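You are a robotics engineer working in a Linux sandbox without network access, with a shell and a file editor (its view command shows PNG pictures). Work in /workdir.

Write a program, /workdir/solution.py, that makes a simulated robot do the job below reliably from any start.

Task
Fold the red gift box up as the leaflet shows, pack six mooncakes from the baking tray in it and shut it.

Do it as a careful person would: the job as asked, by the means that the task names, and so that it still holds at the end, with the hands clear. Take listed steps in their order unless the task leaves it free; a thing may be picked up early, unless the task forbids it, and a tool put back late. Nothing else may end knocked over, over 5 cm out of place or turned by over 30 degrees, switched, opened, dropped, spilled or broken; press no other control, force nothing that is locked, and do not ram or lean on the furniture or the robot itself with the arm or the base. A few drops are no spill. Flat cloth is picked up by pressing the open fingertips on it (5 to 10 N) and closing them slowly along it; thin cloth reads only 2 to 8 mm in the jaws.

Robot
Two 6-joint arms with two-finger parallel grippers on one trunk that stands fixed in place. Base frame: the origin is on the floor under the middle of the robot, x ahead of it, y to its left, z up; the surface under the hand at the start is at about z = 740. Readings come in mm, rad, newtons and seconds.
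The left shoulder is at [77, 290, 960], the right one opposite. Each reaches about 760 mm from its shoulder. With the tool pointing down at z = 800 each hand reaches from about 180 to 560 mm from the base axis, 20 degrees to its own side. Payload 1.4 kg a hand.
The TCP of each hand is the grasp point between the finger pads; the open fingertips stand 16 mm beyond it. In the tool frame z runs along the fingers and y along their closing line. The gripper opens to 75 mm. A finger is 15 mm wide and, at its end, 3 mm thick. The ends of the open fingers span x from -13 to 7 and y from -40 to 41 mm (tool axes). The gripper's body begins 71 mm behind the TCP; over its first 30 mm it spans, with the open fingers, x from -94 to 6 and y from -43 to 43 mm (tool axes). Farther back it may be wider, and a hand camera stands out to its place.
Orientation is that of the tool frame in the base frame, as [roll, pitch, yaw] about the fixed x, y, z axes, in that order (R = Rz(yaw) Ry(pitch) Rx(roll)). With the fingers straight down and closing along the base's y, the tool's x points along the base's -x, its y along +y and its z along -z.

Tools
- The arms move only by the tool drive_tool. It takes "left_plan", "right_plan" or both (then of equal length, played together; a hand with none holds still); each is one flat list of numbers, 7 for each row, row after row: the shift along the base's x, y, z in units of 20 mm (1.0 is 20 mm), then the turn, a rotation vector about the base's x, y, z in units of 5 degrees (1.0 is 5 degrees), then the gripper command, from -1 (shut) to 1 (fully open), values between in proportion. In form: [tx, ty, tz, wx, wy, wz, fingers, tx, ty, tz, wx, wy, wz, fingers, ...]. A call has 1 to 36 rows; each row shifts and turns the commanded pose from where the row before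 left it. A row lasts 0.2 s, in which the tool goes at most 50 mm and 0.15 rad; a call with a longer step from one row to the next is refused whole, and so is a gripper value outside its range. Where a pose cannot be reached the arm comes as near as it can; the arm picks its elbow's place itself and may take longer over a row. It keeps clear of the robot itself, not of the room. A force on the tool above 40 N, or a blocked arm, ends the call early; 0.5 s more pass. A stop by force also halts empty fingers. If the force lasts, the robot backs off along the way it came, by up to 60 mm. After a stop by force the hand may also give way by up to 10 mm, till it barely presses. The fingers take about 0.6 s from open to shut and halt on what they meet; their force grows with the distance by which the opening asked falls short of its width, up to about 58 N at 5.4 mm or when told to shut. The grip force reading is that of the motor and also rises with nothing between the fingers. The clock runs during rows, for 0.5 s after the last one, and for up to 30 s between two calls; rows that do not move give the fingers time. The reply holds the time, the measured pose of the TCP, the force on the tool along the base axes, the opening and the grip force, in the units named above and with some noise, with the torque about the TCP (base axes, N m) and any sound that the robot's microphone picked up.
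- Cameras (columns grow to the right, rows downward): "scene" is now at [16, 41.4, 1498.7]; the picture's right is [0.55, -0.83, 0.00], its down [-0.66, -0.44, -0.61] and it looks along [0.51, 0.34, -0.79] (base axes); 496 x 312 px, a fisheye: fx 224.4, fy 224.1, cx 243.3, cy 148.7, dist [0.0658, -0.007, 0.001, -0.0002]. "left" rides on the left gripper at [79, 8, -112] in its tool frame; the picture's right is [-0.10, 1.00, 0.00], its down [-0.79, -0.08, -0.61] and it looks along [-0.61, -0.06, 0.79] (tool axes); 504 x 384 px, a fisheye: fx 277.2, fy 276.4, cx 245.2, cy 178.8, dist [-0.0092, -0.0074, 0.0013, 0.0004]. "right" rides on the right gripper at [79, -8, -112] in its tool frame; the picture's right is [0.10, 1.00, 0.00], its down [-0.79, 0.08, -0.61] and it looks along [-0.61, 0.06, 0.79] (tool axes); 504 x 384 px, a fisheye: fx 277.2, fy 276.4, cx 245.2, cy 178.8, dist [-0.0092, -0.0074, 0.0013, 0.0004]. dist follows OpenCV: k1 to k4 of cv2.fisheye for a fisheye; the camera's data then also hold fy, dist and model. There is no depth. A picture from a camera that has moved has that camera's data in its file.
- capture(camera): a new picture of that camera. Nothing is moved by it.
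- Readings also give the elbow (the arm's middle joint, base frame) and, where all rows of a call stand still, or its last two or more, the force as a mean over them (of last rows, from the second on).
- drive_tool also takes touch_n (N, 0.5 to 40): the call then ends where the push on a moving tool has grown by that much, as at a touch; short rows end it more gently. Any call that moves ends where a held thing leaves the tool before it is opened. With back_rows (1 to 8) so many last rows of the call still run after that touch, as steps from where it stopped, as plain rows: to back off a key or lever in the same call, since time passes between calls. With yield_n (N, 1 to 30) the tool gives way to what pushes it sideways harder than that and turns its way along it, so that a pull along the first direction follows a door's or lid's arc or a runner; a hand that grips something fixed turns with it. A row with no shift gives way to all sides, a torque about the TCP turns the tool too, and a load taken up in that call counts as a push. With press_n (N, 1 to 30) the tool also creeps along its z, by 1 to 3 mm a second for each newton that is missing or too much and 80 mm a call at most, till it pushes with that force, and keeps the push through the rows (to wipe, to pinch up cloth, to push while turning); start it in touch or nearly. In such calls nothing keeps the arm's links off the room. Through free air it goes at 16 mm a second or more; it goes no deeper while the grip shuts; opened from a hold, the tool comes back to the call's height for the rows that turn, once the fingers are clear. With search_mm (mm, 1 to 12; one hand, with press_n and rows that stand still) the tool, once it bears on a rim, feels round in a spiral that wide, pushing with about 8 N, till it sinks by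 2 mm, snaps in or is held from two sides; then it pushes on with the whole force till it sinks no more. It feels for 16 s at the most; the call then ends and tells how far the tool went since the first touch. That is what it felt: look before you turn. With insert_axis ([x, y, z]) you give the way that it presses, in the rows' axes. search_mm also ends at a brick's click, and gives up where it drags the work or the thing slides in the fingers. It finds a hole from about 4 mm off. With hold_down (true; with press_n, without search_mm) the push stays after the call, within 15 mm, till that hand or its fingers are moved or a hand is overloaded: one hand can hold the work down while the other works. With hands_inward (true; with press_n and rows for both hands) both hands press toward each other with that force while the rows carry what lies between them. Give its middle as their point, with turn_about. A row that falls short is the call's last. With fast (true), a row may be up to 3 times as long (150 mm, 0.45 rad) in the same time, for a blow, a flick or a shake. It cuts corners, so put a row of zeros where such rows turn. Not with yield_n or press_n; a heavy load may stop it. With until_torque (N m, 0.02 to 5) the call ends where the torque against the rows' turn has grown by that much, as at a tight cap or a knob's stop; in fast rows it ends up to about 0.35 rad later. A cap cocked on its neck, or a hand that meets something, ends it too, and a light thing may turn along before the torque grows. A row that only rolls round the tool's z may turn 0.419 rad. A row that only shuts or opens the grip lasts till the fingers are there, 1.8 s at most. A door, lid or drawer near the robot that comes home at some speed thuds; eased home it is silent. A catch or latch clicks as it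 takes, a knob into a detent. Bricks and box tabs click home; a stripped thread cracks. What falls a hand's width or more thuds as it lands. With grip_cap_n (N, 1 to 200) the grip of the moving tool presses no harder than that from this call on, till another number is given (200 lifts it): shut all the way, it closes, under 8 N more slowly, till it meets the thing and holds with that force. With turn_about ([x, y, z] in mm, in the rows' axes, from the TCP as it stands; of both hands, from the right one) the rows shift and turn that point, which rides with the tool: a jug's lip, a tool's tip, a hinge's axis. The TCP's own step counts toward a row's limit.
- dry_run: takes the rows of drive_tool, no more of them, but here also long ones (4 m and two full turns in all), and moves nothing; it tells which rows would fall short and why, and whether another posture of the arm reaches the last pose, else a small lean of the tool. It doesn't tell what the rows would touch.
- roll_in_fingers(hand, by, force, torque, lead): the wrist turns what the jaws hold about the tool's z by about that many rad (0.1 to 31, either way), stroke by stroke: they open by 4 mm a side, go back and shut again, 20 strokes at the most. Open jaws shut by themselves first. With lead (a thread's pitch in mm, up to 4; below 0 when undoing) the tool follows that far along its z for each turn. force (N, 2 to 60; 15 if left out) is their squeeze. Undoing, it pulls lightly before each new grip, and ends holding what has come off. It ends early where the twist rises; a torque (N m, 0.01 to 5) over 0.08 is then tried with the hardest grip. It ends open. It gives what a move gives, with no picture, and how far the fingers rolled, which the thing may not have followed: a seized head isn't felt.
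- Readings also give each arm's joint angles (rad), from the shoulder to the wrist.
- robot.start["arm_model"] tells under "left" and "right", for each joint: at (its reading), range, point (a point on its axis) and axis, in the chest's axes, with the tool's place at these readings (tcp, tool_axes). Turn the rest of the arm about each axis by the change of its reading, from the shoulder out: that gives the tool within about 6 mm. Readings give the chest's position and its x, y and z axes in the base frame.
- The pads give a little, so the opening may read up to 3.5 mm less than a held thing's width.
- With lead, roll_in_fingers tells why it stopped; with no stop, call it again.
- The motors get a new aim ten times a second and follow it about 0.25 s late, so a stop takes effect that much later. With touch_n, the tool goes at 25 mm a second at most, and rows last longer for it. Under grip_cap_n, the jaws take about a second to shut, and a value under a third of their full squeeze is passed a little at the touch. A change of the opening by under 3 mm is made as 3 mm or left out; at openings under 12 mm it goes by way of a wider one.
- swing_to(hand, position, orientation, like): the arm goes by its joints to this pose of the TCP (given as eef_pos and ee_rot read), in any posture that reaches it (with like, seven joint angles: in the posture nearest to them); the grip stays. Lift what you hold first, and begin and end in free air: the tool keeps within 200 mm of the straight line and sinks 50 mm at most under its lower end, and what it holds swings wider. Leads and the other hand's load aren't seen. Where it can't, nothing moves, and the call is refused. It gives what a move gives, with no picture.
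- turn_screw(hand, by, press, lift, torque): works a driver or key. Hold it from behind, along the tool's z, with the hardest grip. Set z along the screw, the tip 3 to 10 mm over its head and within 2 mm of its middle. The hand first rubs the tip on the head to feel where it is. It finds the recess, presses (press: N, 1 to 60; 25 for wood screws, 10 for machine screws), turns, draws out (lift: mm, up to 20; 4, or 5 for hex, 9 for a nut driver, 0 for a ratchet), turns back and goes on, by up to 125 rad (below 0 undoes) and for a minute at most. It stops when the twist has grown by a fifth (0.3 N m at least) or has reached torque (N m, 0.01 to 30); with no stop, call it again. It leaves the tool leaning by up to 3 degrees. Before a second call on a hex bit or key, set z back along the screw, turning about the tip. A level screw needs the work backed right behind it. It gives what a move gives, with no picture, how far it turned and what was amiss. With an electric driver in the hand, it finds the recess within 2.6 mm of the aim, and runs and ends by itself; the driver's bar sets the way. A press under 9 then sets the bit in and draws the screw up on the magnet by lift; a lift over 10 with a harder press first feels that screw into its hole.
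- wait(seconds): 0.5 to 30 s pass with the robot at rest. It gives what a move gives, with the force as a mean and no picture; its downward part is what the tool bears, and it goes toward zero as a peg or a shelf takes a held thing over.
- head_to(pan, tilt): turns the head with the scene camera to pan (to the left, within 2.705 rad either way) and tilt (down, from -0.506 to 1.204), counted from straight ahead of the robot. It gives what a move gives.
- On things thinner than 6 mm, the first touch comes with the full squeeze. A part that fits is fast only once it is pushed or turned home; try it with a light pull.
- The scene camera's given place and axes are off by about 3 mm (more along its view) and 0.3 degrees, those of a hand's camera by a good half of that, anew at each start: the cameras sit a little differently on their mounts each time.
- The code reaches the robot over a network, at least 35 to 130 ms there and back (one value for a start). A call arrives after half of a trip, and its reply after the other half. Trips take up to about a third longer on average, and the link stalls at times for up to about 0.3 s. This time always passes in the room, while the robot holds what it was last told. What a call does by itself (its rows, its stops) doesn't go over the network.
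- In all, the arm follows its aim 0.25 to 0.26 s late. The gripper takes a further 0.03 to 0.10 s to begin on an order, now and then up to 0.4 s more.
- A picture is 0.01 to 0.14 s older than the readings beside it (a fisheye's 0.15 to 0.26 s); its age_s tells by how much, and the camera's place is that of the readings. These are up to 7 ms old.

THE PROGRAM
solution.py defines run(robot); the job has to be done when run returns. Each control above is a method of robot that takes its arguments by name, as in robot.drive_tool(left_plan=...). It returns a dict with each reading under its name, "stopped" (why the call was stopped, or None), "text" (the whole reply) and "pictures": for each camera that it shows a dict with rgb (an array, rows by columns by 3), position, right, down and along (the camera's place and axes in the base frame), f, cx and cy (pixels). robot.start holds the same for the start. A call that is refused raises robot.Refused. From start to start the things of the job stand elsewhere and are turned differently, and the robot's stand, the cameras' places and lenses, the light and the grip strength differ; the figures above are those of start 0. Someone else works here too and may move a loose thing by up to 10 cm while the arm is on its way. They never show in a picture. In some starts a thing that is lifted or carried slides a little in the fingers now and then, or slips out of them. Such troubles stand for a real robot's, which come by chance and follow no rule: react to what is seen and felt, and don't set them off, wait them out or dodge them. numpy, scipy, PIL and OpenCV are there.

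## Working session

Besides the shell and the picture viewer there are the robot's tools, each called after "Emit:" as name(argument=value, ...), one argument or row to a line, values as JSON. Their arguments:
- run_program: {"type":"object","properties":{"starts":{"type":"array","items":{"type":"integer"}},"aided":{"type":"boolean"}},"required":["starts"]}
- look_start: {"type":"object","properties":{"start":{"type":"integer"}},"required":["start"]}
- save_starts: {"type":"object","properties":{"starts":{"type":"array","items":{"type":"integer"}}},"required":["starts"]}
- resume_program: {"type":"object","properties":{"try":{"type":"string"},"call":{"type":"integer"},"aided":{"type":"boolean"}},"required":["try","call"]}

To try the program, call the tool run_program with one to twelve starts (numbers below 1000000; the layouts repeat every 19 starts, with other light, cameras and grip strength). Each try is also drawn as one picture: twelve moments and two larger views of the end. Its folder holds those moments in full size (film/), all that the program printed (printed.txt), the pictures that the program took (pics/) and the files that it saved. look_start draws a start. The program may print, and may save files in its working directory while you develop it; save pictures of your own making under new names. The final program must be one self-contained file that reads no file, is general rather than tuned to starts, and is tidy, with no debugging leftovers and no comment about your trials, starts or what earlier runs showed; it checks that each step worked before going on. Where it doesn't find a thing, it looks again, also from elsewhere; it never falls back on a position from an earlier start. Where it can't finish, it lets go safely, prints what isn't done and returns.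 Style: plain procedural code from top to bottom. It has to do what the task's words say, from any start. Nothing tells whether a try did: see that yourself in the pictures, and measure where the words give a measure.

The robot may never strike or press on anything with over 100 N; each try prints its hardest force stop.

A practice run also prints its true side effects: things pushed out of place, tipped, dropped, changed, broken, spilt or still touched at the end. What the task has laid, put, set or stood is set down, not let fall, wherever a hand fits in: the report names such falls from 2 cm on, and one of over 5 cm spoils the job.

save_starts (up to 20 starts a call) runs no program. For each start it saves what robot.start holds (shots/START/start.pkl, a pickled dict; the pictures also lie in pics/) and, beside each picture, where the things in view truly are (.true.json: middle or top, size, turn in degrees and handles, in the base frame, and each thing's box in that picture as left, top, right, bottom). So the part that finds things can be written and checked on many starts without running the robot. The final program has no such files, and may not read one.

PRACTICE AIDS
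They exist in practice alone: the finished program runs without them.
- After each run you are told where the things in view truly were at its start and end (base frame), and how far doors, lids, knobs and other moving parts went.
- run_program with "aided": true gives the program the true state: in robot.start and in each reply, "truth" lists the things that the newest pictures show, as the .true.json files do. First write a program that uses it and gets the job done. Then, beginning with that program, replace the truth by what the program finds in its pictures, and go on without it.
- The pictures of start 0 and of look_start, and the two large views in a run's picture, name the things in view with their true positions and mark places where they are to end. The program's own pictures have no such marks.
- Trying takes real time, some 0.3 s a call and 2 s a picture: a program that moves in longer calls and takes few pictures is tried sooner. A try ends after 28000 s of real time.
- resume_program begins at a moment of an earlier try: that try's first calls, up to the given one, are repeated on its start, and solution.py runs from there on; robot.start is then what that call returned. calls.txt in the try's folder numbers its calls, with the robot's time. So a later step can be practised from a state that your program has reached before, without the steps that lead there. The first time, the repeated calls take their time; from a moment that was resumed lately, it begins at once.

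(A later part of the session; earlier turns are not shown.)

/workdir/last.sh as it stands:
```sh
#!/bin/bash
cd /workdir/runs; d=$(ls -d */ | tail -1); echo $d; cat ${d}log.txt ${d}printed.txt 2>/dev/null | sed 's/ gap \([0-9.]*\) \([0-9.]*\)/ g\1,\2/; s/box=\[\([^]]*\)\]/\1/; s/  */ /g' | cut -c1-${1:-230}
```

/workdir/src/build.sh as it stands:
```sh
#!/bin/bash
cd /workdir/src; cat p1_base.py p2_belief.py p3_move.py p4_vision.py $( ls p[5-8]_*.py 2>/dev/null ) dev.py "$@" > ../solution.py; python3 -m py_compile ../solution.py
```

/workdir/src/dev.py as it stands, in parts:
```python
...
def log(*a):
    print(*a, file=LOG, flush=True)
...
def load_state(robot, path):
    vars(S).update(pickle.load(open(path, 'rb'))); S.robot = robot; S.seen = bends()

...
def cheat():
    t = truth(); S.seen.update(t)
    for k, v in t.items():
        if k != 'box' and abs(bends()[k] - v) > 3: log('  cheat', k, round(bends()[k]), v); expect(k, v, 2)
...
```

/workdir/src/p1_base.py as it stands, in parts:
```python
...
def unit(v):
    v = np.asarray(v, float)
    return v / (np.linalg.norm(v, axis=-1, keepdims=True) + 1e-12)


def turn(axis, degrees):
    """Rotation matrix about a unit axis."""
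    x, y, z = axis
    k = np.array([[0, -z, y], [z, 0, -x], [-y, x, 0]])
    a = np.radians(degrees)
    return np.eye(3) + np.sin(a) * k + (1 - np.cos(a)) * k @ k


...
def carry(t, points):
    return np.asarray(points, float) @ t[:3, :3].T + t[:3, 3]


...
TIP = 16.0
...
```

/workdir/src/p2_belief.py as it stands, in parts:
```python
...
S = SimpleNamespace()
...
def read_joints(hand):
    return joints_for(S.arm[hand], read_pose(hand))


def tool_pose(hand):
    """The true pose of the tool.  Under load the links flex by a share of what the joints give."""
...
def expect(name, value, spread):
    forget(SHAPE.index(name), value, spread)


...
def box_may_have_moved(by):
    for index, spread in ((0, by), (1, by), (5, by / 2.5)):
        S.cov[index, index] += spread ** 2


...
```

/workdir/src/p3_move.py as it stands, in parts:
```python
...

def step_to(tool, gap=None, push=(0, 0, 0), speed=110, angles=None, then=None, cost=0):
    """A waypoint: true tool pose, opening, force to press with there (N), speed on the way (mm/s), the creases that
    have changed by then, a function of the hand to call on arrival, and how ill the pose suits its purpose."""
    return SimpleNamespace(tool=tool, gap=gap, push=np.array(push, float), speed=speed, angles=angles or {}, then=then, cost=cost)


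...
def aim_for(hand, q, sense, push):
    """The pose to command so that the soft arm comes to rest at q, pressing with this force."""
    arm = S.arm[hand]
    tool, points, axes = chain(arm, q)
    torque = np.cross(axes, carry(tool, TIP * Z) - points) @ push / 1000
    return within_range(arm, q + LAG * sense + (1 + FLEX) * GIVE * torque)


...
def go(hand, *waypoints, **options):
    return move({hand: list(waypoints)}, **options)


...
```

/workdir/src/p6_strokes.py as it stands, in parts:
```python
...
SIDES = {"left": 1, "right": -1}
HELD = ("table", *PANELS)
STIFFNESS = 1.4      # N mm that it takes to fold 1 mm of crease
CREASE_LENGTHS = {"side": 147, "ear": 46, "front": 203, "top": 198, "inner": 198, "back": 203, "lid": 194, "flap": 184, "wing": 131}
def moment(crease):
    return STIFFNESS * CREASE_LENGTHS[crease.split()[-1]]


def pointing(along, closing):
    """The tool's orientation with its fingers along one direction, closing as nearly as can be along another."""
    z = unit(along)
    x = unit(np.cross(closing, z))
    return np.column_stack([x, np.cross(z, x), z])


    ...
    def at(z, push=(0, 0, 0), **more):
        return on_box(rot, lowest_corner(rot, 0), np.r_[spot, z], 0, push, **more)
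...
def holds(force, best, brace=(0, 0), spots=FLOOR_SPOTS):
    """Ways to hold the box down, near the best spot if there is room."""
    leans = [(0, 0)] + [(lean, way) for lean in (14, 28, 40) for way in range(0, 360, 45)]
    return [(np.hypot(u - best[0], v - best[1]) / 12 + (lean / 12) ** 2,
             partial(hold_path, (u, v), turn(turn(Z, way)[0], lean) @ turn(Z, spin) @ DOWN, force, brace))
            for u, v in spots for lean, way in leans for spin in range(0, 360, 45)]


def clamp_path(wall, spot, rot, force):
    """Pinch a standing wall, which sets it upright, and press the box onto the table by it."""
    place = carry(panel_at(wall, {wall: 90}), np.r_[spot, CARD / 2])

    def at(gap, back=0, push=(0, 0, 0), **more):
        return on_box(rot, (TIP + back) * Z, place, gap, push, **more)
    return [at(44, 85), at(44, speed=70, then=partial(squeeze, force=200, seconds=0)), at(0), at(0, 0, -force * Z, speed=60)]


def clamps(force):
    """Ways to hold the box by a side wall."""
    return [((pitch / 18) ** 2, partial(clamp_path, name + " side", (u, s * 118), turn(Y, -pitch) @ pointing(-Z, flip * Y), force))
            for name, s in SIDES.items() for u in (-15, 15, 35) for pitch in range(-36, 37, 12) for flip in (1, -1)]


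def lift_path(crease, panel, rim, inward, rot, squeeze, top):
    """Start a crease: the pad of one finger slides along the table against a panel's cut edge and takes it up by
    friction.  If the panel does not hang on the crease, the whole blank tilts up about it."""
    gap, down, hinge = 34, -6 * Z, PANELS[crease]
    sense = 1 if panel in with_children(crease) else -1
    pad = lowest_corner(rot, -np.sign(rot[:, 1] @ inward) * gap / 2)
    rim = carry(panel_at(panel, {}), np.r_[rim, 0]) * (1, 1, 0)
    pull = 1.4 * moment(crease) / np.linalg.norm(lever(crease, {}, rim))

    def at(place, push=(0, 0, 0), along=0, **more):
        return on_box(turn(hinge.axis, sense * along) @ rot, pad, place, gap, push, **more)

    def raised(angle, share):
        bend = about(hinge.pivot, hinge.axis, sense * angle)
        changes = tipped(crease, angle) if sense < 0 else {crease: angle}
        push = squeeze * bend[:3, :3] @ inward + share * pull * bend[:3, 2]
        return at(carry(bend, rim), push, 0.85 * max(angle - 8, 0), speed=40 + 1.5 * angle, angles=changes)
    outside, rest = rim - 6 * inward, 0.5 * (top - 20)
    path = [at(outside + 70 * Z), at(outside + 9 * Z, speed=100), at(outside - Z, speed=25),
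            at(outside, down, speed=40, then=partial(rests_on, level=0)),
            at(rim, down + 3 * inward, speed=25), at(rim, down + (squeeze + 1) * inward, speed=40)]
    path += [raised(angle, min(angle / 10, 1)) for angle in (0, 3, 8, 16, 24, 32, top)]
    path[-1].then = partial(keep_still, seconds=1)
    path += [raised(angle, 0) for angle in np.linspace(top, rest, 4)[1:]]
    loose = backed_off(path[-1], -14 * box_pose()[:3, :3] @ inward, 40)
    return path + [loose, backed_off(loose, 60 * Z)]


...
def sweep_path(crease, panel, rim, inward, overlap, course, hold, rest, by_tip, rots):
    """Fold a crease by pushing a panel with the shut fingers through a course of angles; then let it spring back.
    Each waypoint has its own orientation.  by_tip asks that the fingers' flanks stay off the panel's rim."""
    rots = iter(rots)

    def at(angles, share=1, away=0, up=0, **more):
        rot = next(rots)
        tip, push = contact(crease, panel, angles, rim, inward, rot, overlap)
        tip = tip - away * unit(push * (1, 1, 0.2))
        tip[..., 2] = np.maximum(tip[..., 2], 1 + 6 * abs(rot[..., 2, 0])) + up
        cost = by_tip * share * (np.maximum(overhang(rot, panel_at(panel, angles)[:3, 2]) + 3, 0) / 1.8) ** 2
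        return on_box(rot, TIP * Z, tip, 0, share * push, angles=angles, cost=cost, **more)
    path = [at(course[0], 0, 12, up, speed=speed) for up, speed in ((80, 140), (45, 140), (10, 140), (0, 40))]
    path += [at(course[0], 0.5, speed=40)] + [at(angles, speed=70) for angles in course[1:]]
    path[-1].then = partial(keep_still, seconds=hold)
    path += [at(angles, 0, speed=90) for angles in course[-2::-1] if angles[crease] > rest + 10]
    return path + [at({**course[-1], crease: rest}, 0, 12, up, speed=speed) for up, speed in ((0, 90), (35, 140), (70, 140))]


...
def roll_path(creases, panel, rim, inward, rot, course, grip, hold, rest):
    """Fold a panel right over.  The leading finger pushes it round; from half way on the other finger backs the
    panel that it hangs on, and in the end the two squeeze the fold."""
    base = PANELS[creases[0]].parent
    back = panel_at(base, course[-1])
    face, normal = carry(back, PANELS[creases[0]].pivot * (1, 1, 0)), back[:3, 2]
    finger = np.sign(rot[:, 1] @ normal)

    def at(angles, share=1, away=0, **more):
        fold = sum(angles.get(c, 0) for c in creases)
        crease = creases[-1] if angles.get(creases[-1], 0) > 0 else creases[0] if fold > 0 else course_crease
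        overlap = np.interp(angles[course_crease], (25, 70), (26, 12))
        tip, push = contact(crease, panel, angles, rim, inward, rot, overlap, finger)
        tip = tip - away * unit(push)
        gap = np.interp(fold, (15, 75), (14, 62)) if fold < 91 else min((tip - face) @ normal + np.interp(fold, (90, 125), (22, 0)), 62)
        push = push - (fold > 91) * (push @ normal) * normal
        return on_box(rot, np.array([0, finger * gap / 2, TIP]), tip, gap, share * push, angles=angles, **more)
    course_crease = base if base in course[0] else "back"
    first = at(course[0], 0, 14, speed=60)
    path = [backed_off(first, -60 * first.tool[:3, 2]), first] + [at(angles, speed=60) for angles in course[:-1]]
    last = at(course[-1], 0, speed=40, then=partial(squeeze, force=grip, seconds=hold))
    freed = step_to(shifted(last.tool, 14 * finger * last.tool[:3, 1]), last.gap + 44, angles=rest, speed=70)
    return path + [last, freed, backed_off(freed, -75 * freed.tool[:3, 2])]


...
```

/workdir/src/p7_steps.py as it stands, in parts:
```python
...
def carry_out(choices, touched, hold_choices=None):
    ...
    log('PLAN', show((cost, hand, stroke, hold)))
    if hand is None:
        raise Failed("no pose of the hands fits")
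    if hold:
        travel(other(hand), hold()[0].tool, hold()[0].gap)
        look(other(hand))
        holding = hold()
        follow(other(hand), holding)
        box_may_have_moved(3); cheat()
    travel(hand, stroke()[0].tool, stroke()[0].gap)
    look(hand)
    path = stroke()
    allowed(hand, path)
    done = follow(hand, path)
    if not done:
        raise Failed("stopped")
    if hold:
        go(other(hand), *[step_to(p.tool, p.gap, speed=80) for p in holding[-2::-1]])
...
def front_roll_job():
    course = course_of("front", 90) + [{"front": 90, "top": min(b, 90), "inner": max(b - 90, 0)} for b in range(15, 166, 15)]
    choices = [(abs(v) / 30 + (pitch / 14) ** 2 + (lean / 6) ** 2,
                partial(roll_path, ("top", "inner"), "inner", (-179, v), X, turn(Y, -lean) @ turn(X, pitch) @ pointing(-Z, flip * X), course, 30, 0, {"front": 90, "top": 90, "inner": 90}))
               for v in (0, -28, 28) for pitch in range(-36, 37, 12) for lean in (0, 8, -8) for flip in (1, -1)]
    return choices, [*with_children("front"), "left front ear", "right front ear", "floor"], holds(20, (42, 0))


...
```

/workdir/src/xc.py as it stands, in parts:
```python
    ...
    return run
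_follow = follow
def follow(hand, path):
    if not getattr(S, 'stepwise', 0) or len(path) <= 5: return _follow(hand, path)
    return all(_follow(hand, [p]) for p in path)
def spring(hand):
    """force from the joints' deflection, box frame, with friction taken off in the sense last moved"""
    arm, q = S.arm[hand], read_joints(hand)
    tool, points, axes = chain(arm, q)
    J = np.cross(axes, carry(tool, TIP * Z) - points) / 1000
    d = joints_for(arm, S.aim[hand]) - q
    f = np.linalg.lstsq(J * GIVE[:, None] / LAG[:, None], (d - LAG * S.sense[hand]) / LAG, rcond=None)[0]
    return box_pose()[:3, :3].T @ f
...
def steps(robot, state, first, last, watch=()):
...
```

```bash
cd /workdir; ./last.sh 190 | sed -n '/===== lbe/,/===== fr/p' | grep -v "^#[0-9]* t=[0-9]* [lr] tip \[ *-[0-9][0-9]*\.[0-9]* *[-0-9][0-9][0-9][0-9]"
```

```text
===== lbe
PLAN 11 sweep l (123, 143) z[ 0.2 -0.1 -1. ]x[-1. -0. -0.2] hold ((-42, -66),) z[ 0. 0.2 -1. ]x[ 0.7 -0.7 -0.2]
#77 t=197 r tip [-44.2 -61.9 102.8] e [2.1 0. 1.8] [] F [-5.7 -2.8 -0.8] g0.0,46.1 | 438 182 742 18 0 
#78 look right n=143 ok=0.92 chi=1 box [433.7 188. 18.1] | 438 182 742 18 0
#79 t=200 r tip [-46.8 -61.3 5.3] e [-0.6 0.6 1.3] [] F [-1.5 -0.9 17. ] g0.0,46.1 | 438 182 741 18 0 
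#80 t=203 l tip [120.6 129.9 94.7] e [ 1.3 -0. 1.6] [] F [-5.7 1.2 0.5] g0.0,45.7 | 438 182 741 18 0 
#81 look left n=108 ok=0.99 chi=1 box [432.3 188.2 17.6] | 438 182 741 18 0
#83 t=211 l tip [24.6 83.5 12.3] e [-5.5 6.3 -2.9] [156] F [ 4.4 -2.7 -1.2] g0.0,46.0 | 438 182 741 18 0 lbe=160 ls=74 
wait 438 182 741 18 0 lbe=160 ls=74
#85 t=216 l tip [92.9 51. 84.7] e [-0.9 -3.2 -1.6] [89] F [-6.1 1.4 -1.9] g0.0,46.2 | 438 182 741 18 0 lbe=89 ls=72 
#86 t=219 r tip [-45.8 -64.4 92.5] e [-1.3 -1.5 -8.6] [] F [-0.5 -0. -0.7] g0.0,45.9 | 438 182 742 18 0 lbe=89 ls=72 
 cheat left side 87 72.4
#87 look left n=118 ok=0.95 chi=4 box [431.2 189.6 18. ] lbe=93 | 438 182 742 18 0 lbe=89
#88 t=223 l tip [-73.9 255.7 242.5] e [ 2. -0.6 -1.5] [] F [ 2.3 -0.3 0.4] g75.0,0.1 | 438 182 742 18 0 
#90 look scene n=280 ok=1.00 chi=4 box [432.7 187.9 18. ] lbe=93 | 438 182 742 18 0
 cheat left back ear 93 88.7
STATE lbe after call 90
===== lfe
PLAN 14 sweep l (-123, 143) z[-0.2 -0.5 -0.9]x[-0.1 -0.9 0.5] hold ((0, -66),) z[ 0.3 0.3 -0.9]x[-0.6 -0.6 -0.5]
#91 t=242 r tip [ 4.8 -61.5 105.4] e [1. 0.8 2.6] [] F [-4.5 -2.2 -0.4] g0.0,46.0 | 438 182 742 18 0 
#92 look right n=215 ok=0.97 chi=1 box [432.7 187.9 18. ] | 438 182 742 18 0
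#93 t=245 r tip [ 4.2 -60.1 7.7] e [0.5 2.1 1.8] [] F [-0.6 0.6 16.1] g0.0,46.4 | 438 182 741 18 0 
#94 t=248 l tip [-119.7 130.6 89. ] e [ 0.1 0.4 -0.2] [] F [0.8 0.1 1.1] g0.0,45.6 | 438 182 741 18 0 
#95 look left n=86 ok=0.94 chi=2 box [430.9 186.5 17.8] | 438 182 741 18 0
#98 t=258 l tip [-30.6 87.8 18.6] e [-1.5 6. -1.2] [160] F [ 0.1 -1.3 3.2] g0.0,45.5 | 439 182 741 18 0 lfe=166 ls=74 
wait 439 182 741 18 0 lfe=166
#100 t=264 l tip [-99.5 55.1 96.8] e [ 1.2 -1.2 0.1] [91] F [ 0.8 -1.5 -2.3] g0.0,45.2 | 439 182 741 18 0 lfe=95 
#101 t=268 r tip [ 2.6 -62.9 95.7] e [-3.6 -1.4 -7.1] [] F [-9.6 -4.1 -1.1] g0.0,46.2 | 439 182 742 18 0 lfe=95 
 cheat left front ear 91 95.1
#102 look left n=146 ok=1.00 chi=2 box [431.7 187.6 17.8] | 439 182 742 18 0 lfe=95
#103 t=271 l tip [-75. 258.1 243.3] e [ 1.4 -0.1 -0.7] [] F [-2.2 -0.7 -1.8] g74.8,0.0 | 439 182 742 18 0 
#105 look scene n=289 ok=1.00 chi=1 box [433.1 187.5 17.9] | 439 182 742 18 0
STATE lfe after call 105
===== rfe
PLAN 10 sweep r (-123, -143) z[ 0.2 0.3 -0.9]x[ 0.5 -0.8 -0.2] hold ((0, 66),) z[ 0. -0.2 -1. ]x[-1. -0. -0.]
#106 t=287 l tip [ 1.1 66.6 99.4] e [ 1.1 0.6 -0.6] [] F [-2.6 0.1 0.2] g0.0,46.3 | 439 182 742 18 0 
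#107 look left n=112 ok=0.97 chi=2 box [433.2 187.4 17.9] | 439 182 742 18 0
#108 t=290 l tip [ 2.7 66. 3.3] e [ 2.7 -0. 0.3] [] F [ 1.3 -0.3 16.8] g0.0,46.1 | 439 182 741 18 0 
#110 look right n=157 ok=0.99 chi=1 box [432.8 187.7 17.9] | 439 182 741 18 0
#112 t=303 r tip [-27.1 -84.4 16.4] e [ 2. -6.1 0.8] [160] F [-4.9 -2.7 -0.2] g0.0,45.8 | 439 182 741 18 0 rfe=161 rs=80 
wait 439 182 741 18 0 rfe=161 rs=80
#114 t=310 r tip [-90.9 -54.1 80.6] e [-0.9 -1.7 -6.6] [91] F [-2.8 -3.5 -1.6] g0.0,46.4 | 439 182 741 18 0 rfe=92 
#115 t=312 l tip [ 0.6 63.8 97.1] e [ 0.2 -1.7 -2.9] [] F [-0.3 0.2 -1.5] g0.0,46.1 | 439 182 742 18 0 rfe=92 rs=80 
 cheat right side 86 79.7
#116 look right n=117 ok=0.95 chi=2 box [433.7 186.3 18. ] | 439 182 742 18 0 rfe=92
#118 t=322 l tip [-76.1 258.4 243.7] e [ 0.8 -1.9 -0.3] [] F [ 0.3 -0.3 -1.1] g75.0,0.1 | 439 182 742 18 0 
#119 look scene n=290 ok=1.00 chi=0 box [433.5 186.8 18.1] | 439 182 742 18 0
STATE rfe after call 119
===== fl
PLAN 12 tilt l (-30, -116) z[ 0.2 0. -1. ]x[-1. -0. -0.2]
#121 look left n=156 ok=0.97 chi=4 box [433.4 187. 18. ] | 439 182 742 18 0
wait 395 167 820 16 68 rs=89 front=59 top=5 inner=4
 cheat front 24 30.3
#128 look left n=149 ok=0.82 chi=4 box [431.1 188.1 16.9] | 436 179 742 17 0 front=30
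#129 t=349 l tip [-78.6 255.9 244.3] e [ 1.4 -0.3 0.3] [] F [ 4.1 -0.4 0.7] g74.5,0.1 | 436 179 742 17 0 
#130 look scene n=295 ok=1.00 chi=11 box [432.2 185.6 17. ] | 436 179 742 17 0
STATE fl after call 130
===== fr
```

```bash
cd /workdir/runs/057_start2; python3 -c "
import cv2,numpy as np,glob
fs=['v090_scene.jpg','v105_scene.jpg','v130_scene.jpg']
ims=[cv2.imread(f)[150:450,330:730] for f in fs]
h=sorted(glob.glob('v0[89]*_left.jpg')+glob.glob('v1[0-3]*_left.jpg'));print(h)
a=np.hstack([np.clip(i*1.6,0,255).astype(np.uint8) for i in ims])
b=np.hstack([cv2.resize(cv2.imread(f),(400,300)) for f in (h[1],h[2],h[-1])])
cv2.imwrite('/workdir/tmp/m.png',np.vstack([a,b]))"
```

```text
['v081_left.jpg', 'v087_left.jpg', 'v095_left.jpg', 'v102_left.jpg', 'v107_left.jpg', 'v121_left.jpg', 'v128_left.jpg', 'v132_left.jpg']
```

View /workdir/tmp/m.png

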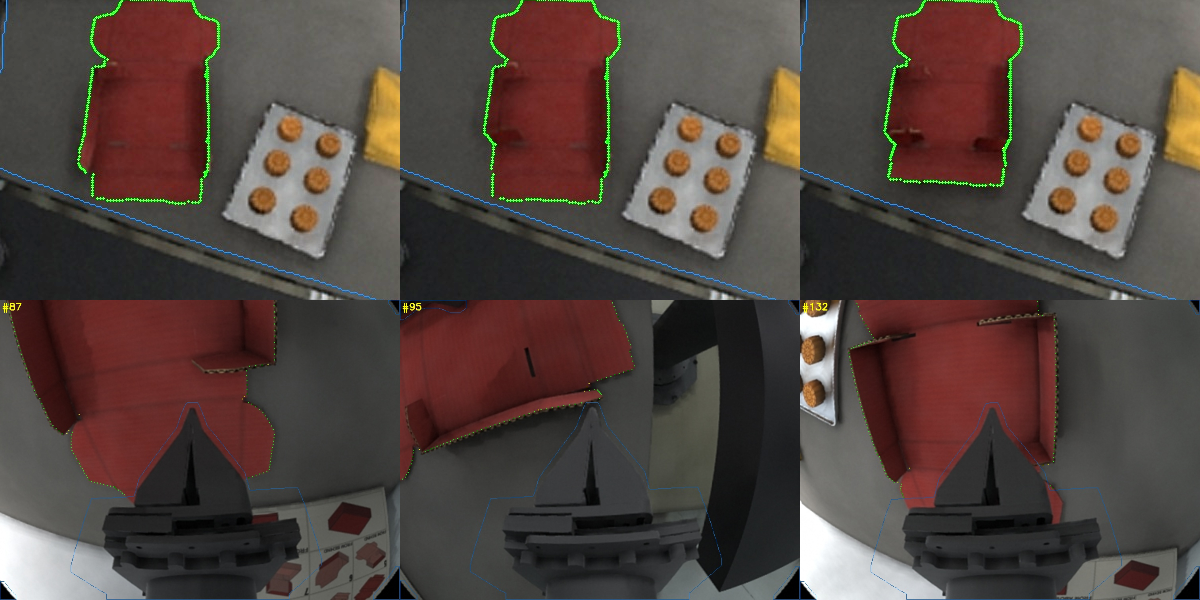

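```bash
cd /workdir/src; python3 - <<'EOF'
s=open('p3_move.py').read()
s=s.replace('''def step_to(tool, gap=None, push=(0, 0, 0), speed=110, angles=None, then=None, cost=0):
    """A waypoint: true tool pose, opening, force to press with there (N), speed on the way (mm/s), the creases that
    have changed by then, a function of the hand to call on arrival, and how ill the pose suits its purpose."""
    return SimpleNamespace(tool=tool, gap=gap, push=np.array(push, float), speed=speed, angles=angles or {}, then=then, cost=cost)''',
'''def step_to(tool, gap=None, push=(0, 0, 0), speed=110, angles=None, then=None, cost=0, guessed=False):
    """A waypoint: true tool pose, opening, force to press with there (N), speed on the way (mm/s), the creases that
    have changed by then, a function of the hand to call on arrival, how ill the pose suits its purpose, and whether
    the force is only a guess at what it takes to get there."""
    return SimpleNamespace(tool=tool, gap=gap, push=np.array(push, float), speed=speed, angles=angles or {}, then=then,
                           cost=cost, guessed=guessed)''')
open('p3_move.py','w').write(s)

s=open('p5_plan.py').read()
a=s.index('def follow(')
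s=s[:a]+'''def overshoot(hand):
    """How far the fingertip has run past its waypoint, as a share of the lead that the aim has for the push."""
    goal, q = S.goal[hand], read_joints(hand)
    pushing, idle = (carry(aim_for(hand, q, 0, share * goal.push), TIP * Z) for share in (1, 0))
    past = carry(tool_pose(hand), TIP * Z) - carry(goal.tool, TIP * Z)
    return past @ unit(goal.push) / max((pushing - idle) @ unit(goal.push), 6)


def follow(hand, path):
    """Run along a path and do what its waypoints ask for on arrival.  Guessed forces are corrected from waypoint to
    waypoint.  Tells whether all of it was done."""
    gain, batch = 1.0, []
    for point in path:
        batch.append(SimpleNamespace(**{**vars(point), "push": point.push * (gain if point.guessed else 1)}))
        if point.then or point.guessed or point is path[-1] or getattr(S, 'stepwise', 0) and len(path) > 5:
            if not go(hand, *batch) or (point.then and point.then(hand) is False):
                return False
            if point.guessed:
                gain = np.clip(gain * np.clip(1 - 0.8 * overshoot(hand), 0.65, 1.35), 0.4, 1.8); log('   gain', round(gain, 2), batch[-1].push)
            batch = []
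    return True
'''
open('p5_plan.py','w').write(s)

s=open('xc.py').read()
a=s.index('_follow = follow'); b=s.index('def spring')
s=s[:a]+s[b:]
open('xc.py','w').write(s)

s=open('p6_strokes.py').read()
s=s.replace("STIFFNESS = 1.4 ","STIFFNESS = 1.1 ")
s=s.replace("pull = 1.4 * moment(crease)","pull = 1.8 * moment(crease)")
s=s.replace("[at(angles, speed=70) for angles in course[1:]]","[at(angles, speed=70, guessed=True) for angles in course[1:] + course[-1:]]")
s=s.replace("overlap = np.interp(angles[course_crease], (25, 70), (26, 12))","overlap = np.interp(angles[course_crease], (25, 70), (24, 19))")
s=s.replace("first] + [at(angles, speed=60) for angles in course[:-1]]","first, at(course[0], 0.4, speed=60)] + [at(angles, speed=60, guessed=True) for angles in course[1:-1]]")
open('p6_strokes.py','w').write(s)
EOF
cat > x9.py <<'EOF'
@guarded
def run(robot):
    steps(robot, '057_start2/state_fl', 'fr', 'fr', ['fr'])
EOF
sed -i "s/S.robot = robot; S.seen = bends()/S.robot = robot; S.seen = bends()/" dev.py
./build.sh xc.py x9.py
```

```text
(no output)
```

Emit:
resume_program(
  try="057_start2",
  call=130,
  aided=true,
)

```text
start 2: the program ran to its end; ended at 408 s after 32 calls; force stops 0; side effects: none; picture: runs/058_start2/film.png
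truly, at the start (base frame, mm): red gift box middle [438.0, 181.0, 741.0], turned -72.0 degrees; mooncake middle [402.0, -154.0, 756.0], turned 135.0 degrees; red gift box inside top [439.0, 182.0, 743.0], turned -72.0 degrees; mooncake middle [322.0, -145.0, 756.0], turned 101.0 degrees; mooncake middle [410.0, -74.0, 756.0], turned 118.0 degrees; mooncake middle [330.0, -66.0, 756.0], turned 84.0 degrees; mooncake middle [489.0, -82.0, 756.0], turned 152.0 degrees; mooncake middle [481.0, -162.0, 756.0], turned 169.0 degrees; baking tray middle [406.0, -114.0, 746.0], turned -96.0 degrees; red gift box inner wall middle [289.0, 133.0, 741.0], turned to -0.0 degrees (shut 90.0, open 0.0); red gift box wall top middle [315.0, 142.0, 741.0], turned to -0.0 degrees (shut 90.0, open 0.0); red gift box front wall middle [341.0, 150.0, 741.0], turned to -0.0 degrees (shut 90.0, open 0.0); red gift box right front ear middle [379.0, 30.0, 741.0], turned to -0.0 degrees (shut 90.0, open 0.0); red gift box left front ear middle [302.0, 270.0, 741.0], turned to -0.0 degrees (shut 90.0, open 0.0); red gift box right side middle [476.0, 61.0, 741.0], turned to 0.0 degrees (shut 90.0, open 0.0); yellow t-shirt middle [616.0, -312.0, 752.0], its own corners (two of the hem, then the upper outer ends) [[491.0, -241.0, 742.0], [504.0, -238.0, 752.0], [592.0, -322.0, 756.0], [597.0, -338.0, 745.0]], the middle of its top edge [518.0, -383.0, 749.0], 25% lying open
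truly, at the end (base frame, mm): red gift box middle [441.0, 178.0, 742.0], turned -72.0 degrees; mooncake middle [402.0, -154.0, 756.0], turned 135.0 degrees; red gift box inside top [443.0, 178.0, 743.0], turned -72.0 degrees; mooncake middle [322.0, -145.0, 756.0], turned 101.0 degrees; mooncake middle [410.0, -74.0, 756.0], turned 118.0 degrees; mooncake middle [330.0, -66.0, 756.0], turned 84.0 degrees; mooncake middle [489.0, -82.0, 756.0], turned 152.0 degrees; mooncake middle [481.0, -162.0, 756.0], turned 169.0 degrees; red gift box left side middle [409.0, 276.0, 766.0], turned to 85.4 degrees (shut 90.0, open 0.0); red gift box left front ear middle [351.0, 226.0, 768.0], turned to 95.0 degrees (shut 90.0, open 0.0); red gift box inner wall middle [342.0, 145.0, 811.0], turned to 0.9 degrees (shut 90.0, open 0.0); red gift box left back ear middle [487.0, 273.0, 768.0], turned to 88.7 degrees (shut 90.0, open 0.0); red gift box wall top middle [340.0, 145.0, 784.0], turned to 41.7 degrees (shut 90.0, open 0.0); baking tray middle [406.0, -114.0, 746.0], turned -96.0 degrees; red gift box front wall middle [354.0, 149.0, 761.0], turned to 52.4 degrees (shut 90.0, open 0.0); yellow t-shirt middle [616.0, -312.0, 752.0], its own corners (two of the hem, then the upper outer ends) [[491.0, -241.0, 742.0], [504.0, -238.0, 752.0], [592.0, -322.0, 756.0], [597.0, -338.0, 745.0]], the middle of its top edge [518.0, -383.0, 749.0], 25% lying open
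truly, parts that move: red gift box inner wall turns from 90 (shut) to 0 (open) degrees: -0 at the start, -0 to 14.9 on the way, 0.9 at the end; red gift box wall top turns from 90 (shut) to 0 (open) degrees: -0 at the start, -0 to 75.5 on the way, 41.7 at the end; red gift box front wall turns from 90 (shut) to 0 (open) degrees: -0 at the start, -0 to 94.5 on the way, 52.4 at the end; red gift box right front ear turns from 90 (shut) to 0 (open) degrees: -0 at the start, -15.4 to 160.7 on the way, 92 at the end; red gift box left front ear turns from 90 (shut) to 0 (open) degrees: -0 at the start, -20 to 166 on the way, 95 at the end; red gift box right side turns from 90 (shut) to 0 (open) degrees: 0 at the start, 0 to 141.9 on the way, 84.3 at the end; red gift box left side turns from 90 (shut) to 0 (open) degrees: 16.6 at the start, 16.6 to 143.3 on the way, 85.4 at the end; red gift box left back ear turns from 90 (shut) to 0 (open) degrees: 0.2 at the start, -19.9 to 159.9 on the way, 88.7 at the end
```

```bash
cd /workdir; ./last.sh 200 | sed -n '/===== fr/,$p' | sed 's/ | [0-9]* [0-9]* [0-9]* [0-9]* 0 / | /'
```

```text
===== fr
PLAN 17 roll r (-179, -28) z[-0. 0.6 -0.8]x[ 0. -0.8 -0.6] hold ((42, 0),) z[-0.2 -0.2 -1. ]x[-0.7 0.7 -0. ]
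#131 t=361 l tip [ 45. -1. 101.2] e [ 3. -1. 1.2] [] F [-1.3 0.8 0.5] g0.0,40.7 | rs=84 rbe=-2 ls=73 
#132 look left n=142 ok=0.88 chi=5 box [432. 185.2 17. ] | rs=84 rbe=-2 ls=73
#133 t=364 l tip [45.6 -0.6 5.3] e [ 3.6 -0.6 2.3] [] F [-2.1 1. 21.9] g0.0,40.9 | rs=84 ls=73 rbe=-2 
#134 t=370 r tip [-193.6 -46.8 74.8] e [ 0.1 -0.5 -0.1] [] F [ 0.4 -0.8 2. ] g14.1,0.0 | 
#135 look right n=121 ok=0.98 chi=1 box [432. 185.7 17.4] | 436 179 741 17 0
#137 t=371 r tip [-194.4 -47.3 73.8] e [-0.7 -1. -1.1] [31] F [-5.4 -2.4 1. ] g14.1,0.2 | front=30 
#138 t=373 r tip [-193.6 -11.5 25.7] e [ 0.1 -0.5 -0.7] [31] F [-3.6 -1.9 0.7] g14.1,0.0 | front=30 
#139 t=374 r tip [-180.2 -6.8 32.8] e [-0.1 4.2 3. ] [31] F [-6. -1.7 1.2] g13.9,0.0 | front=31 
#140 t=375 r tip [-161.3 -7.6 54.6] e [2.9 4.7 2.3] [46] F [-3. -0.1 -0.8] g13.9,0.1 | inner=2 top=3 front=45 
 gain 0.9 [2.5 0.8 0.5]
#141 t=377 r tip [-136.5 -8. 74.5] e [5.8 5.5 4.4] [60] F [-5.9 -1.3 -0.4] g13.9,0.1 | inner=4 top=5 front=59 
 gain 0.67 [2. 0.6 0.3]
#142 t=378 r tip [-116.4 -9.2 83. ] e [0.4 5. 1.7] [75] F [-5.2 -0.2 0.6] g13.9,0.0 | inner=5 top=6 front=71 
 gain 0.65 [1.4 0.4 0.1]
#143 t=379 r tip [-87.6 -20.9 89.8] e [4.1 7.1 4.8] [90] F [-5.3 -1.1 -0.5] g13.9,0.0 | inner=5 top=6 front=86 
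 gain 0.51 [ 1.7 0.5 -0. ]
#144 t=380 r tip [-74.6 -22.6 88.7] e [3.9 5.4 3.8] [90, 15, 0] F [-10.7 -2.9 1.5] g13.7,0.0 | inner=7 top=9 front=92 rfe=104 
 gain 0.46 [ 3. 0.9 -0.8]
#145 t=382 r tip [-75.4 -23.1 88.6] e [0.7 4.9 6. ] [90, 30, 0] F [-6.2 0.1 2.5] g25.4,0.0 | inner=10 top=12 front=92 rfe=111 
 gain 0.52 [ 2.4 0.8 -1.5]
#146 t=382 r tip [-77.2 -23.6 87. ] e [-2.8 4.4 8.8] [90, 45, 0] F [-6.8 -1.2 3.8] g38.2,0.2 | inner=12 top=15 front=93 rfe=127 
 gain 0.7 [ 2.2 0.7 -2.3]
#147 t=384 r tip [-71.7 -24. 79.2] e [2.4 4. 7.3] [90, 60, 0] F [-1.8 0.8 5.3] g50.2,0.1 | inner=13 top=33 front=94 rfe=138 rs=83 
 gain 0.86 [ 2.1 0.7 -3.8]
#148 t=385 r tip [-71.7 -24.8 67.4] e [3.7 3.2 3.3] [90, 75, 0] F [-0.9 0.4 6.1] g61.9,0.1 | top=52 inner=14 front=94 rfe=136 ls=77 rs=82 
 gain 0.92 [ 1.3 0.4 -5.2]
#149 t=386 r tip [-70.3 -24.2 63.4] e [2.7 3.8 8.3] [90, 90, 0] F [-1.5 -0.1 7.5] g61.9,0.0 | top=61 inner=14 front=94 rfe=125 ls=80 rs=82 
 gain 1.11 [-0. 0. -5.8]
#150 t=386 r tip [-65.5 -24.3 61.4] e [ 0.7 3.7 13.9] [90, 90, 15] F [-7. -2.7 12.2] g48.5,0.0 | top=65 inner=13 front=93 rfe=116 rs=82 ls=82 
 gain 1.39 [-0. 0. -8.5]
#151 t=387 r tip [-60.4 -23.7 60.7] e [ 2.1 4.3 20.7] [90, 90, 30] F [-6. -2.4 14.6] g37.4,0.1 | top=67 inner=14 front=93 rfe=116 ls=83 
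 gain 1.8 [-0. 0. -9.5]
#152 t=388 r tip [-56.6 -23. 60.6] e [ 6.3 5. 27.3] [90, 90, 45] F [-1.4 -1.8 19.2] g30.0,0.0 | inner=15 top=68 front=92 rfe=116 ls=84 
 gain 1.8 [ -0. 0. -10.]
#153 t=390 r tip [-55.8 -21.5 58.6] e [ 9.9 6.5 30.7] [90, 90, 60] F [-1.5 -1.8 15.9] g24.8,0.1 | inner=15 top=70 front=92 rfe=116 ls=84 
 gain 1.8 [-0. 0. -7.1]
#154 t=391 r tip [-54. -20.6 57.3] e [15.2 7.4 32.9] [90, 90, 75] F [-1.1 -2.4 9.7] g17.4,0.1 | inner=11 top=73 front=92 rfe=117 ls=85 
#155 t=393 r tip [-49.3 -19.6 58.2] e [19.9 8.4 33.9] [90, 90, 75] F [ 1.1 -1.8 6.4] g0.0,45.8 | inner=9 top=76 front=90 rfe=110 ls=85 
#156 t=395 r tip [-58.1 -17.2 58. ] e [-2.9 10.8 33.6] [90, 90, 90] F [-5.8 -2.4 7.4] g60.9,0.0 | inner=14 top=74 front=91 rfe=111 rs=86 lfe=111 
#157 t=396 r tip [-61.6 -69.2 80.6] e [-6.4 2.9 -4.5] [90, 90, 90] F [ 6.1 3.8 -0.4] g61.1,0.1 | rfe=94 inner=5 top=59 front=90 ls=85 
#158 t=399 l tip [42.6 -0.8 95. ] e [ 0.8 0. -5. ] [] F [-0.2 -1.3 -1.5] g0.0,41.0 | rfe=94 inner=5 top=59 front=89 ls=85 
 cheat inner 90 5.0
 cheat top 90 58.6
 cheat left side 75 85.4
#159 look right n=200 ok=0.93 chi=2 box [432.1 183.1 17.2] | inner=5 top=59 front=89
#160 t=405 r tip [-275.8 -441.4 242.1] e [-0.9 0.2 -1.9] [] F [ 1.9 -1.1 0.2] g75.0,0.2 | inner=1 rfe=92 
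#161 t=408 l tip [-77.5 260.1 244.8] e [ 0.8 -1.6 0.8] [] F [ 1.2 -0.2 0.3] g75.0,0.1 | inner=1 top=42 front=52 
#162 look scene n=326 ok=0.84 chi=4 box [430.3 182.9 17.3] | inner=1 top=42 front=52
 cheat inner 4 0.9
 cheat top 58 41.7
 cheat front 91 52.4
STATE fr after call 162
```

```bash
cd /workdir/src; python3 - <<'EOF'
s=open('p7_steps.py').read()
s=s.replace('"right front ear", "floor"], holds(20, (42, 0))','"right front ear", "floor"], clamps(12)')
open('p7_steps.py','w').write(s)
s=open('p6_strokes.py').read()
s=s.replace("turn(Y, -pitch) @ pointing(-Z, flip * Y), force))\n            for name, s in SIDES.items() for u in (-15, 15, 35)","turn(X, s) @ turn(Y, -pitch) @ pointing(-Z, flip * Y), force))\n            for name, s in SIDES.items() for u in (-15, 15, 35)")
s=s.replace("    return [at(44, 85), at(44, speed=70, then=partial(squeeze, force=200, seconds=0)), at(0), at(0, 0, -force * Z, speed=60)]",
"    return [at(50, 85), at(50, speed=70, then=partial(squeeze, force=200, seconds=0)), at(0), at(0, 0, -force * Z, speed=60, angles={wall: 90})]")
open('p6_strokes.py','w').write(s)
s=open('p7_steps.py').read()
s=s.replace("        box_may_have_moved(3); cheat()\n","        for name, value in holding[-1].angles.items():\n            expect(name, value, 2)\n        box_may_have_moved(3); cheat()\n")
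open('p7_steps.py','w').write(s)
EOF
./build.sh xc.py x9.py
```

```text
(no output)
```

Emit:
resume_program(
  try="057_start2",
  call=130,
  aided=true,
)

```text
start 2: the program ran to its end; ended at 386 s after 27 calls; force stops 0; side effects: giftbox front is still touched; giftbox inner is still touched; giftbox left side is still touched; picture: runs/059_start2/film.png
truly, at the start (base frame, mm): red gift box middle [438.0, 181.0, 741.0], turned -72.0 degrees; mooncake middle [402.0, -154.0, 756.0], turned 135.0 degrees; red gift box inside top [439.0, 182.0, 743.0], turned -72.0 degrees; mooncake middle [322.0, -145.0, 756.0], turned 101.0 degrees; mooncake middle [410.0, -74.0, 756.0], turned 118.0 degrees; mooncake middle [330.0, -66.0, 756.0], turned 84.0 degrees; mooncake middle [489.0, -82.0, 756.0], turned 152.0 degrees; mooncake middle [481.0, -162.0, 756.0], turned 169.0 degrees; baking tray middle [406.0, -114.0, 746.0], turned -96.0 degrees; red gift box inner wall middle [289.0, 133.0, 741.0], turned to -0.0 degrees (shut 90.0, open 0.0); red gift box wall top middle [315.0, 142.0, 741.0], turned to -0.0 degrees (shut 90.0, open 0.0); red gift box front wall middle [341.0, 150.0, 741.0], turned to -0.0 degrees (shut 90.0, open 0.0); red gift box right front ear middle [379.0, 30.0, 741.0], turned to -0.0 degrees (shut 90.0, open 0.0); red gift box left front ear middle [302.0, 270.0, 741.0], turned to -0.0 degrees (shut 90.0, open 0.0); red gift box right side middle [476.0, 61.0, 741.0], turned to 0.0 degrees (shut 90.0, open 0.0); yellow t-shirt middle [616.0, -312.0, 752.0], its own corners (two of the hem, then the upper outer ends) [[491.0, -241.0, 742.0], [504.0, -238.0, 752.0], [592.0, -322.0, 756.0], [597.0, -338.0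, 745.0]], the middle of its top edge [518.0, -383.0, 749.0], 25% lying open
truly, at the end (base frame, mm): red gift box middle [437.0, 179.0, 742.0], turned -73.0 degrees; red gift box inside top [439.0, 179.0, 743.0], turned -73.0 degrees; mooncake middle [410.0, -74.0, 756.0], turned 118.0 degrees; mooncake middle [330.0, -66.0, 756.0], turned 84.0 degrees; mooncake middle [489.0, -82.0, 756.0], turned 152.0 degrees; mooncake middle [481.0, -162.0, 756.0], turned 169.0 degrees; red gift box left side middle [407.0, 275.0, 766.0], turned to 91.0 degrees (shut 90.0, open 0.0); red gift box wall top middle [367.0, 157.0, 790.0], turned to 97.7 degrees (shut 90.0, open 0.0); red gift box inner wall middle [383.0, 162.0, 770.0], turned to 47.9 degrees (shut 90.0, open 0.0); red gift box front wall middle [364.0, 156.0, 766.0], turned to 89.9 degrees (shut 90.0, open 0.0); red gift box right front ear middle [389.0, 89.0, 766.0], turned to 91.4 degrees (shut 90.0, open 0.0); red gift box left front ear middle [347.0, 226.0, 766.0], turned to 91.4 degrees (shut 90.0, open 0.0); red gift box left back ear middle [486.0, 271.0, 766.0], turned to 88.7 degrees (shut 90.0, open 0.0); red gift box right side middle [467.0, 82.0, 766.0], turned to 91.1 degrees (shut 90.0, open 0.0); red gift box back wall middle [534.0, 208.0, 742.0], turned to 0.0 degrees (shut 90.0, open 0.0); red gift box right back ear middle [563.0, 111.0, 766.0], turned to -1.9 degrees (shut 90.0, open 0.0)
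truly, parts that move: red gift box inner wall turns from 90 (shut) to 0 (open) degrees: -0 at the start, -0 to 48 on the way, 47.9 at the end; red gift box wall top turns from 90 (shut) to 0 (open) degrees: -0 at the start, -0 to 98.1 on the way, 97.7 at the end; red gift box front wall turns from 90 (shut) to 0 (open) degrees: -0 at the start, -0 to 91.1 on the way, 89.9 at the end; red gift box right front ear turns from 90 (shut) to 0 (open) degrees: -0 at the start, -0 to 98.8 on the way, 91.4 at the end; red gift box left front ear turns from 90 (shut) to 0 (open) degrees: -0 at the start, -0 to 104.7 on the way, 91.4 at the end; red gift box right side turns from 90 (shut) to 0 (open) degrees: 0 at the start, 0 to 91.1 on the way, 91.1 at the end; red gift box left side turns from 90 (shut) to 0 (open) degrees: 73.3 at the start, 73.3 to 91 on the way, 91 at the end; red gift box left back ear turns from 90 (shut) to 0 (open) degrees: 88.7 at the start, 88.7 to 88.7 on the way, 88.7 at the end
```

```bash
cd /workdir; ./last.sh 200 | sed -n '/===== fr/,$p' | sed 's/ | [0-9]* [0-9]* [0-9]* [0-9]* 0 / | /' | awk '/^ gain/{printf " %s",$2;next}{printf "\n%s",$0}'
```

```text
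===== fr
PLAN 7 roll r (-179, -28) z[-0. 0.4 -0.9]x[ 0. -0.9 -0.4] hold ('left side', (-15, 118)) z[ 0. 0. -1.]x[-1. 0. 0.]
#131 t=353 l tip [-14.5 102.2 102.7] e [ 0.5 2.2 -0.3] [] F [-3. 1.9 0.7] g49.6,0.0 | ls=73 
#132 look left n=125 ok=0.46 chi=10 box [431.4 185. 17.1] | ls=73
#133 t=356 l tip [-14.4 101.2 18.9] e [ 0.6 -0.3 0.9] [] F [0.1 0.2 1.3] g49.6,0.1 | ls=73 
#134 t=358 l tip [-14.6 100.7 18.5] e [ 0.4 -0.8 0.5] [] F [-1.6 0.9 2.8] g2.1,59.6 | ls=90 
#135 t=360 l tip [-14. 100.5 18.5] e [ 1. -1. 0.5] [90] F [ 1.7 0.4 13.9] g2.1,60.1 | ls=91 
#136 t=364 r tip [-192.7 -40.8 80.9] e [-0.5 1.3 -0.3] [] F [-3. -2.1 0.7] g14.1,0.2 | ls=91 
#137 look right n=100 ok=0.98 chi=1 box [431.2 186. 16.6] | ls=91
#139 t=365 r tip [-192.8 -39.9 81.7] e [-0.6 2.1 0.5] [31] F [-1.2 -0.6 0.3] g14.1,0.0 | ls=91 front=30 
#140 t=367 r tip [-191.6 -16.3 26.4] e [ 0.6 1.3 -0. ] [31] F [ 0.1 -0.7 0.1] g14.1,0.1 | ls=91 front=30 
#141 t=368 r tip [-180.1 -12.8 32. ] e [-1.4 4.8 2.2] [31] F [-5.3 -2.2 1.1] g13.9,0.1 | ls=91 front=30 
#142 t=369 r tip [-160. -13. 55.3] e [2.1 5.4 3. ] [46] F [-5.2 -0.9 2.2] g13.7,0.0 | ls=91 top=3 front=46  0.91
#143 t=370 r tip [-133.7 -13.3 72.7] e [6.2 5.8 2.7] [60] F [-6.7 -3.6 -0.3] g13.9,0.0 | ls=91 inner=4 top=5 front=61  0.67
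#144 t=372 r tip [-115.2 -14.7 82.4] e [1. 4.8 1.1] [75] F [-8.5 -4.4 -0.1] g13.9,0.0 | ls=91 inner=5 top=6 front=71  0.63
#145 t=373 r tip [-86.5 -19.1 88.4] e [3.8 8.9 3.4] [90] F [-7.6 -2. -0.5] g13.9,0.0 | ls=91 inner=5 top=6 front=87  0.5
#146 t=374 r tip [-76.6 -20.7 87.7] e [1.6 7.3 2.9] [90, 15, 0] F [-9.3 -3. 0.1] g13.7,0.1 | ls=91 inner=7 top=9 front=91  0.49
#147 t=375 r tip [-77. -21.2 87.8] e [-1.4 6.8 5.5] [90, 30, 0] F [-5.8 0.3 1.5] g25.4,0.0 | ls=91 inner=10 top=13 front=91 rfe=93  0.57
#148 t=377 r tip [-78.6 -22.1 85.4] e [-4.6 5.9 7.7] [90, 45, 0] F [-6.5 -0.6 4. ] g38.2,0.0 | ls=91 inner=13 top=17 lfe=100 front=91 rfe=96  0.77
#149 t=378 r tip [-70.4 -21.8 72.8] e [3.2 6.2 1.6] [90, 60, 0] F [-1.1 1.3 6. ] g50.0,0.2 | ls=91 inner=13 top=45 lfe=104 front=91 rfe=98  0.77
#150 t=379 r tip [-69.3 -22.8 61.5] e [ 5.9 5.2 -1.6] [90, 75, 0] F [-4. -1.3 4.5] g61.9,0.1 | ls=91 top=65 inner=13 front=91 lfe=105 rfe=99 rs=84  0.67
#151 t=380 r tip [-69. -21.8 59.3] e [4. 6.2 5.2] [90, 90, 0] F [-1.9 -0.8 4.7] g61.9,0.6 | ls=91 top=70 inner=13 front=91 lfe=101 rfe=99 rs=86  0.8
#152 t=381 r tip [-63.4 -21.8 44.1] e [ 2.9 6.2 -2.5] [90, 90, 15] F [-5.3 -1.8 5.2] g48.1,0.0 | ls=91 top=95 inner=12 front=91 rfe=96 lfe=96 rs=91  0.75
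#153 t=382 r tip [-59.9 -22.3 41.9] e [2.8 5.7 2.6] [90, 90, 30] F [-0.5 1.2 6.8] g37.0,0.4 | ls=91 top=97 inner=17 front=88 lfe=92 rs=91  0.81
#154 t=383 r tip [-60.7 -22.1 41. ] e [2.5 5.9 8.2] [90, 90, 45] F [2.2 1.1 8.2] g30.7,4.0 | ls=91 top=98 inner=22 front=89 lfe=92 rs=91  1.05
#155 t=384 r tip [-63.5 -22.6 38.5] e [ 2.5 5.4 10.9] [90, 90, 60] F [3.6 1.4 7.8] g24.8,6.2 | ls=91 top=98 inner=32 front=90 lfe=92 rs=91  1.41
#156 t=386 r tip [-67.1 -21.9 39. ] e 0 F [ 0.3 0.6 -0.3] g17.8,5.9 stopped in row 2 (right hand): the held thing left the tool; the commanded pose is now the measured one | top=98 in
Traceback (most recent call last):
 File "solution.py", line 1458, in run
 try: f(robot)
 ~^^^^^^^
 File "solution.py", line 1484, in run
 steps(robot, '057_start2/state_fl', 'fr', 'fr', ['fr'])
 ~~~~~^^^^^^^^^^^^^^^^^^^^^^^^^^^^^^^^^^^^^^^^^^^^^^^^^^
 File "solution.py", line 1479, in steps
 do(name, job())
 ~~^^^^^^^^^^^^^
 File "solution.py", line 1454, in do
 carry_out(*job); save_state(name)
 ~~~~~~~~~^^^^^^
 File "solution.py", line 1286, in carry_out
 raise Failed("stopped")
<run_path>.Failed: stopped

peek 437 179 742 17 0 top=98 inner=48 front=90 lfe=91 rs=91 rbe=-2
```

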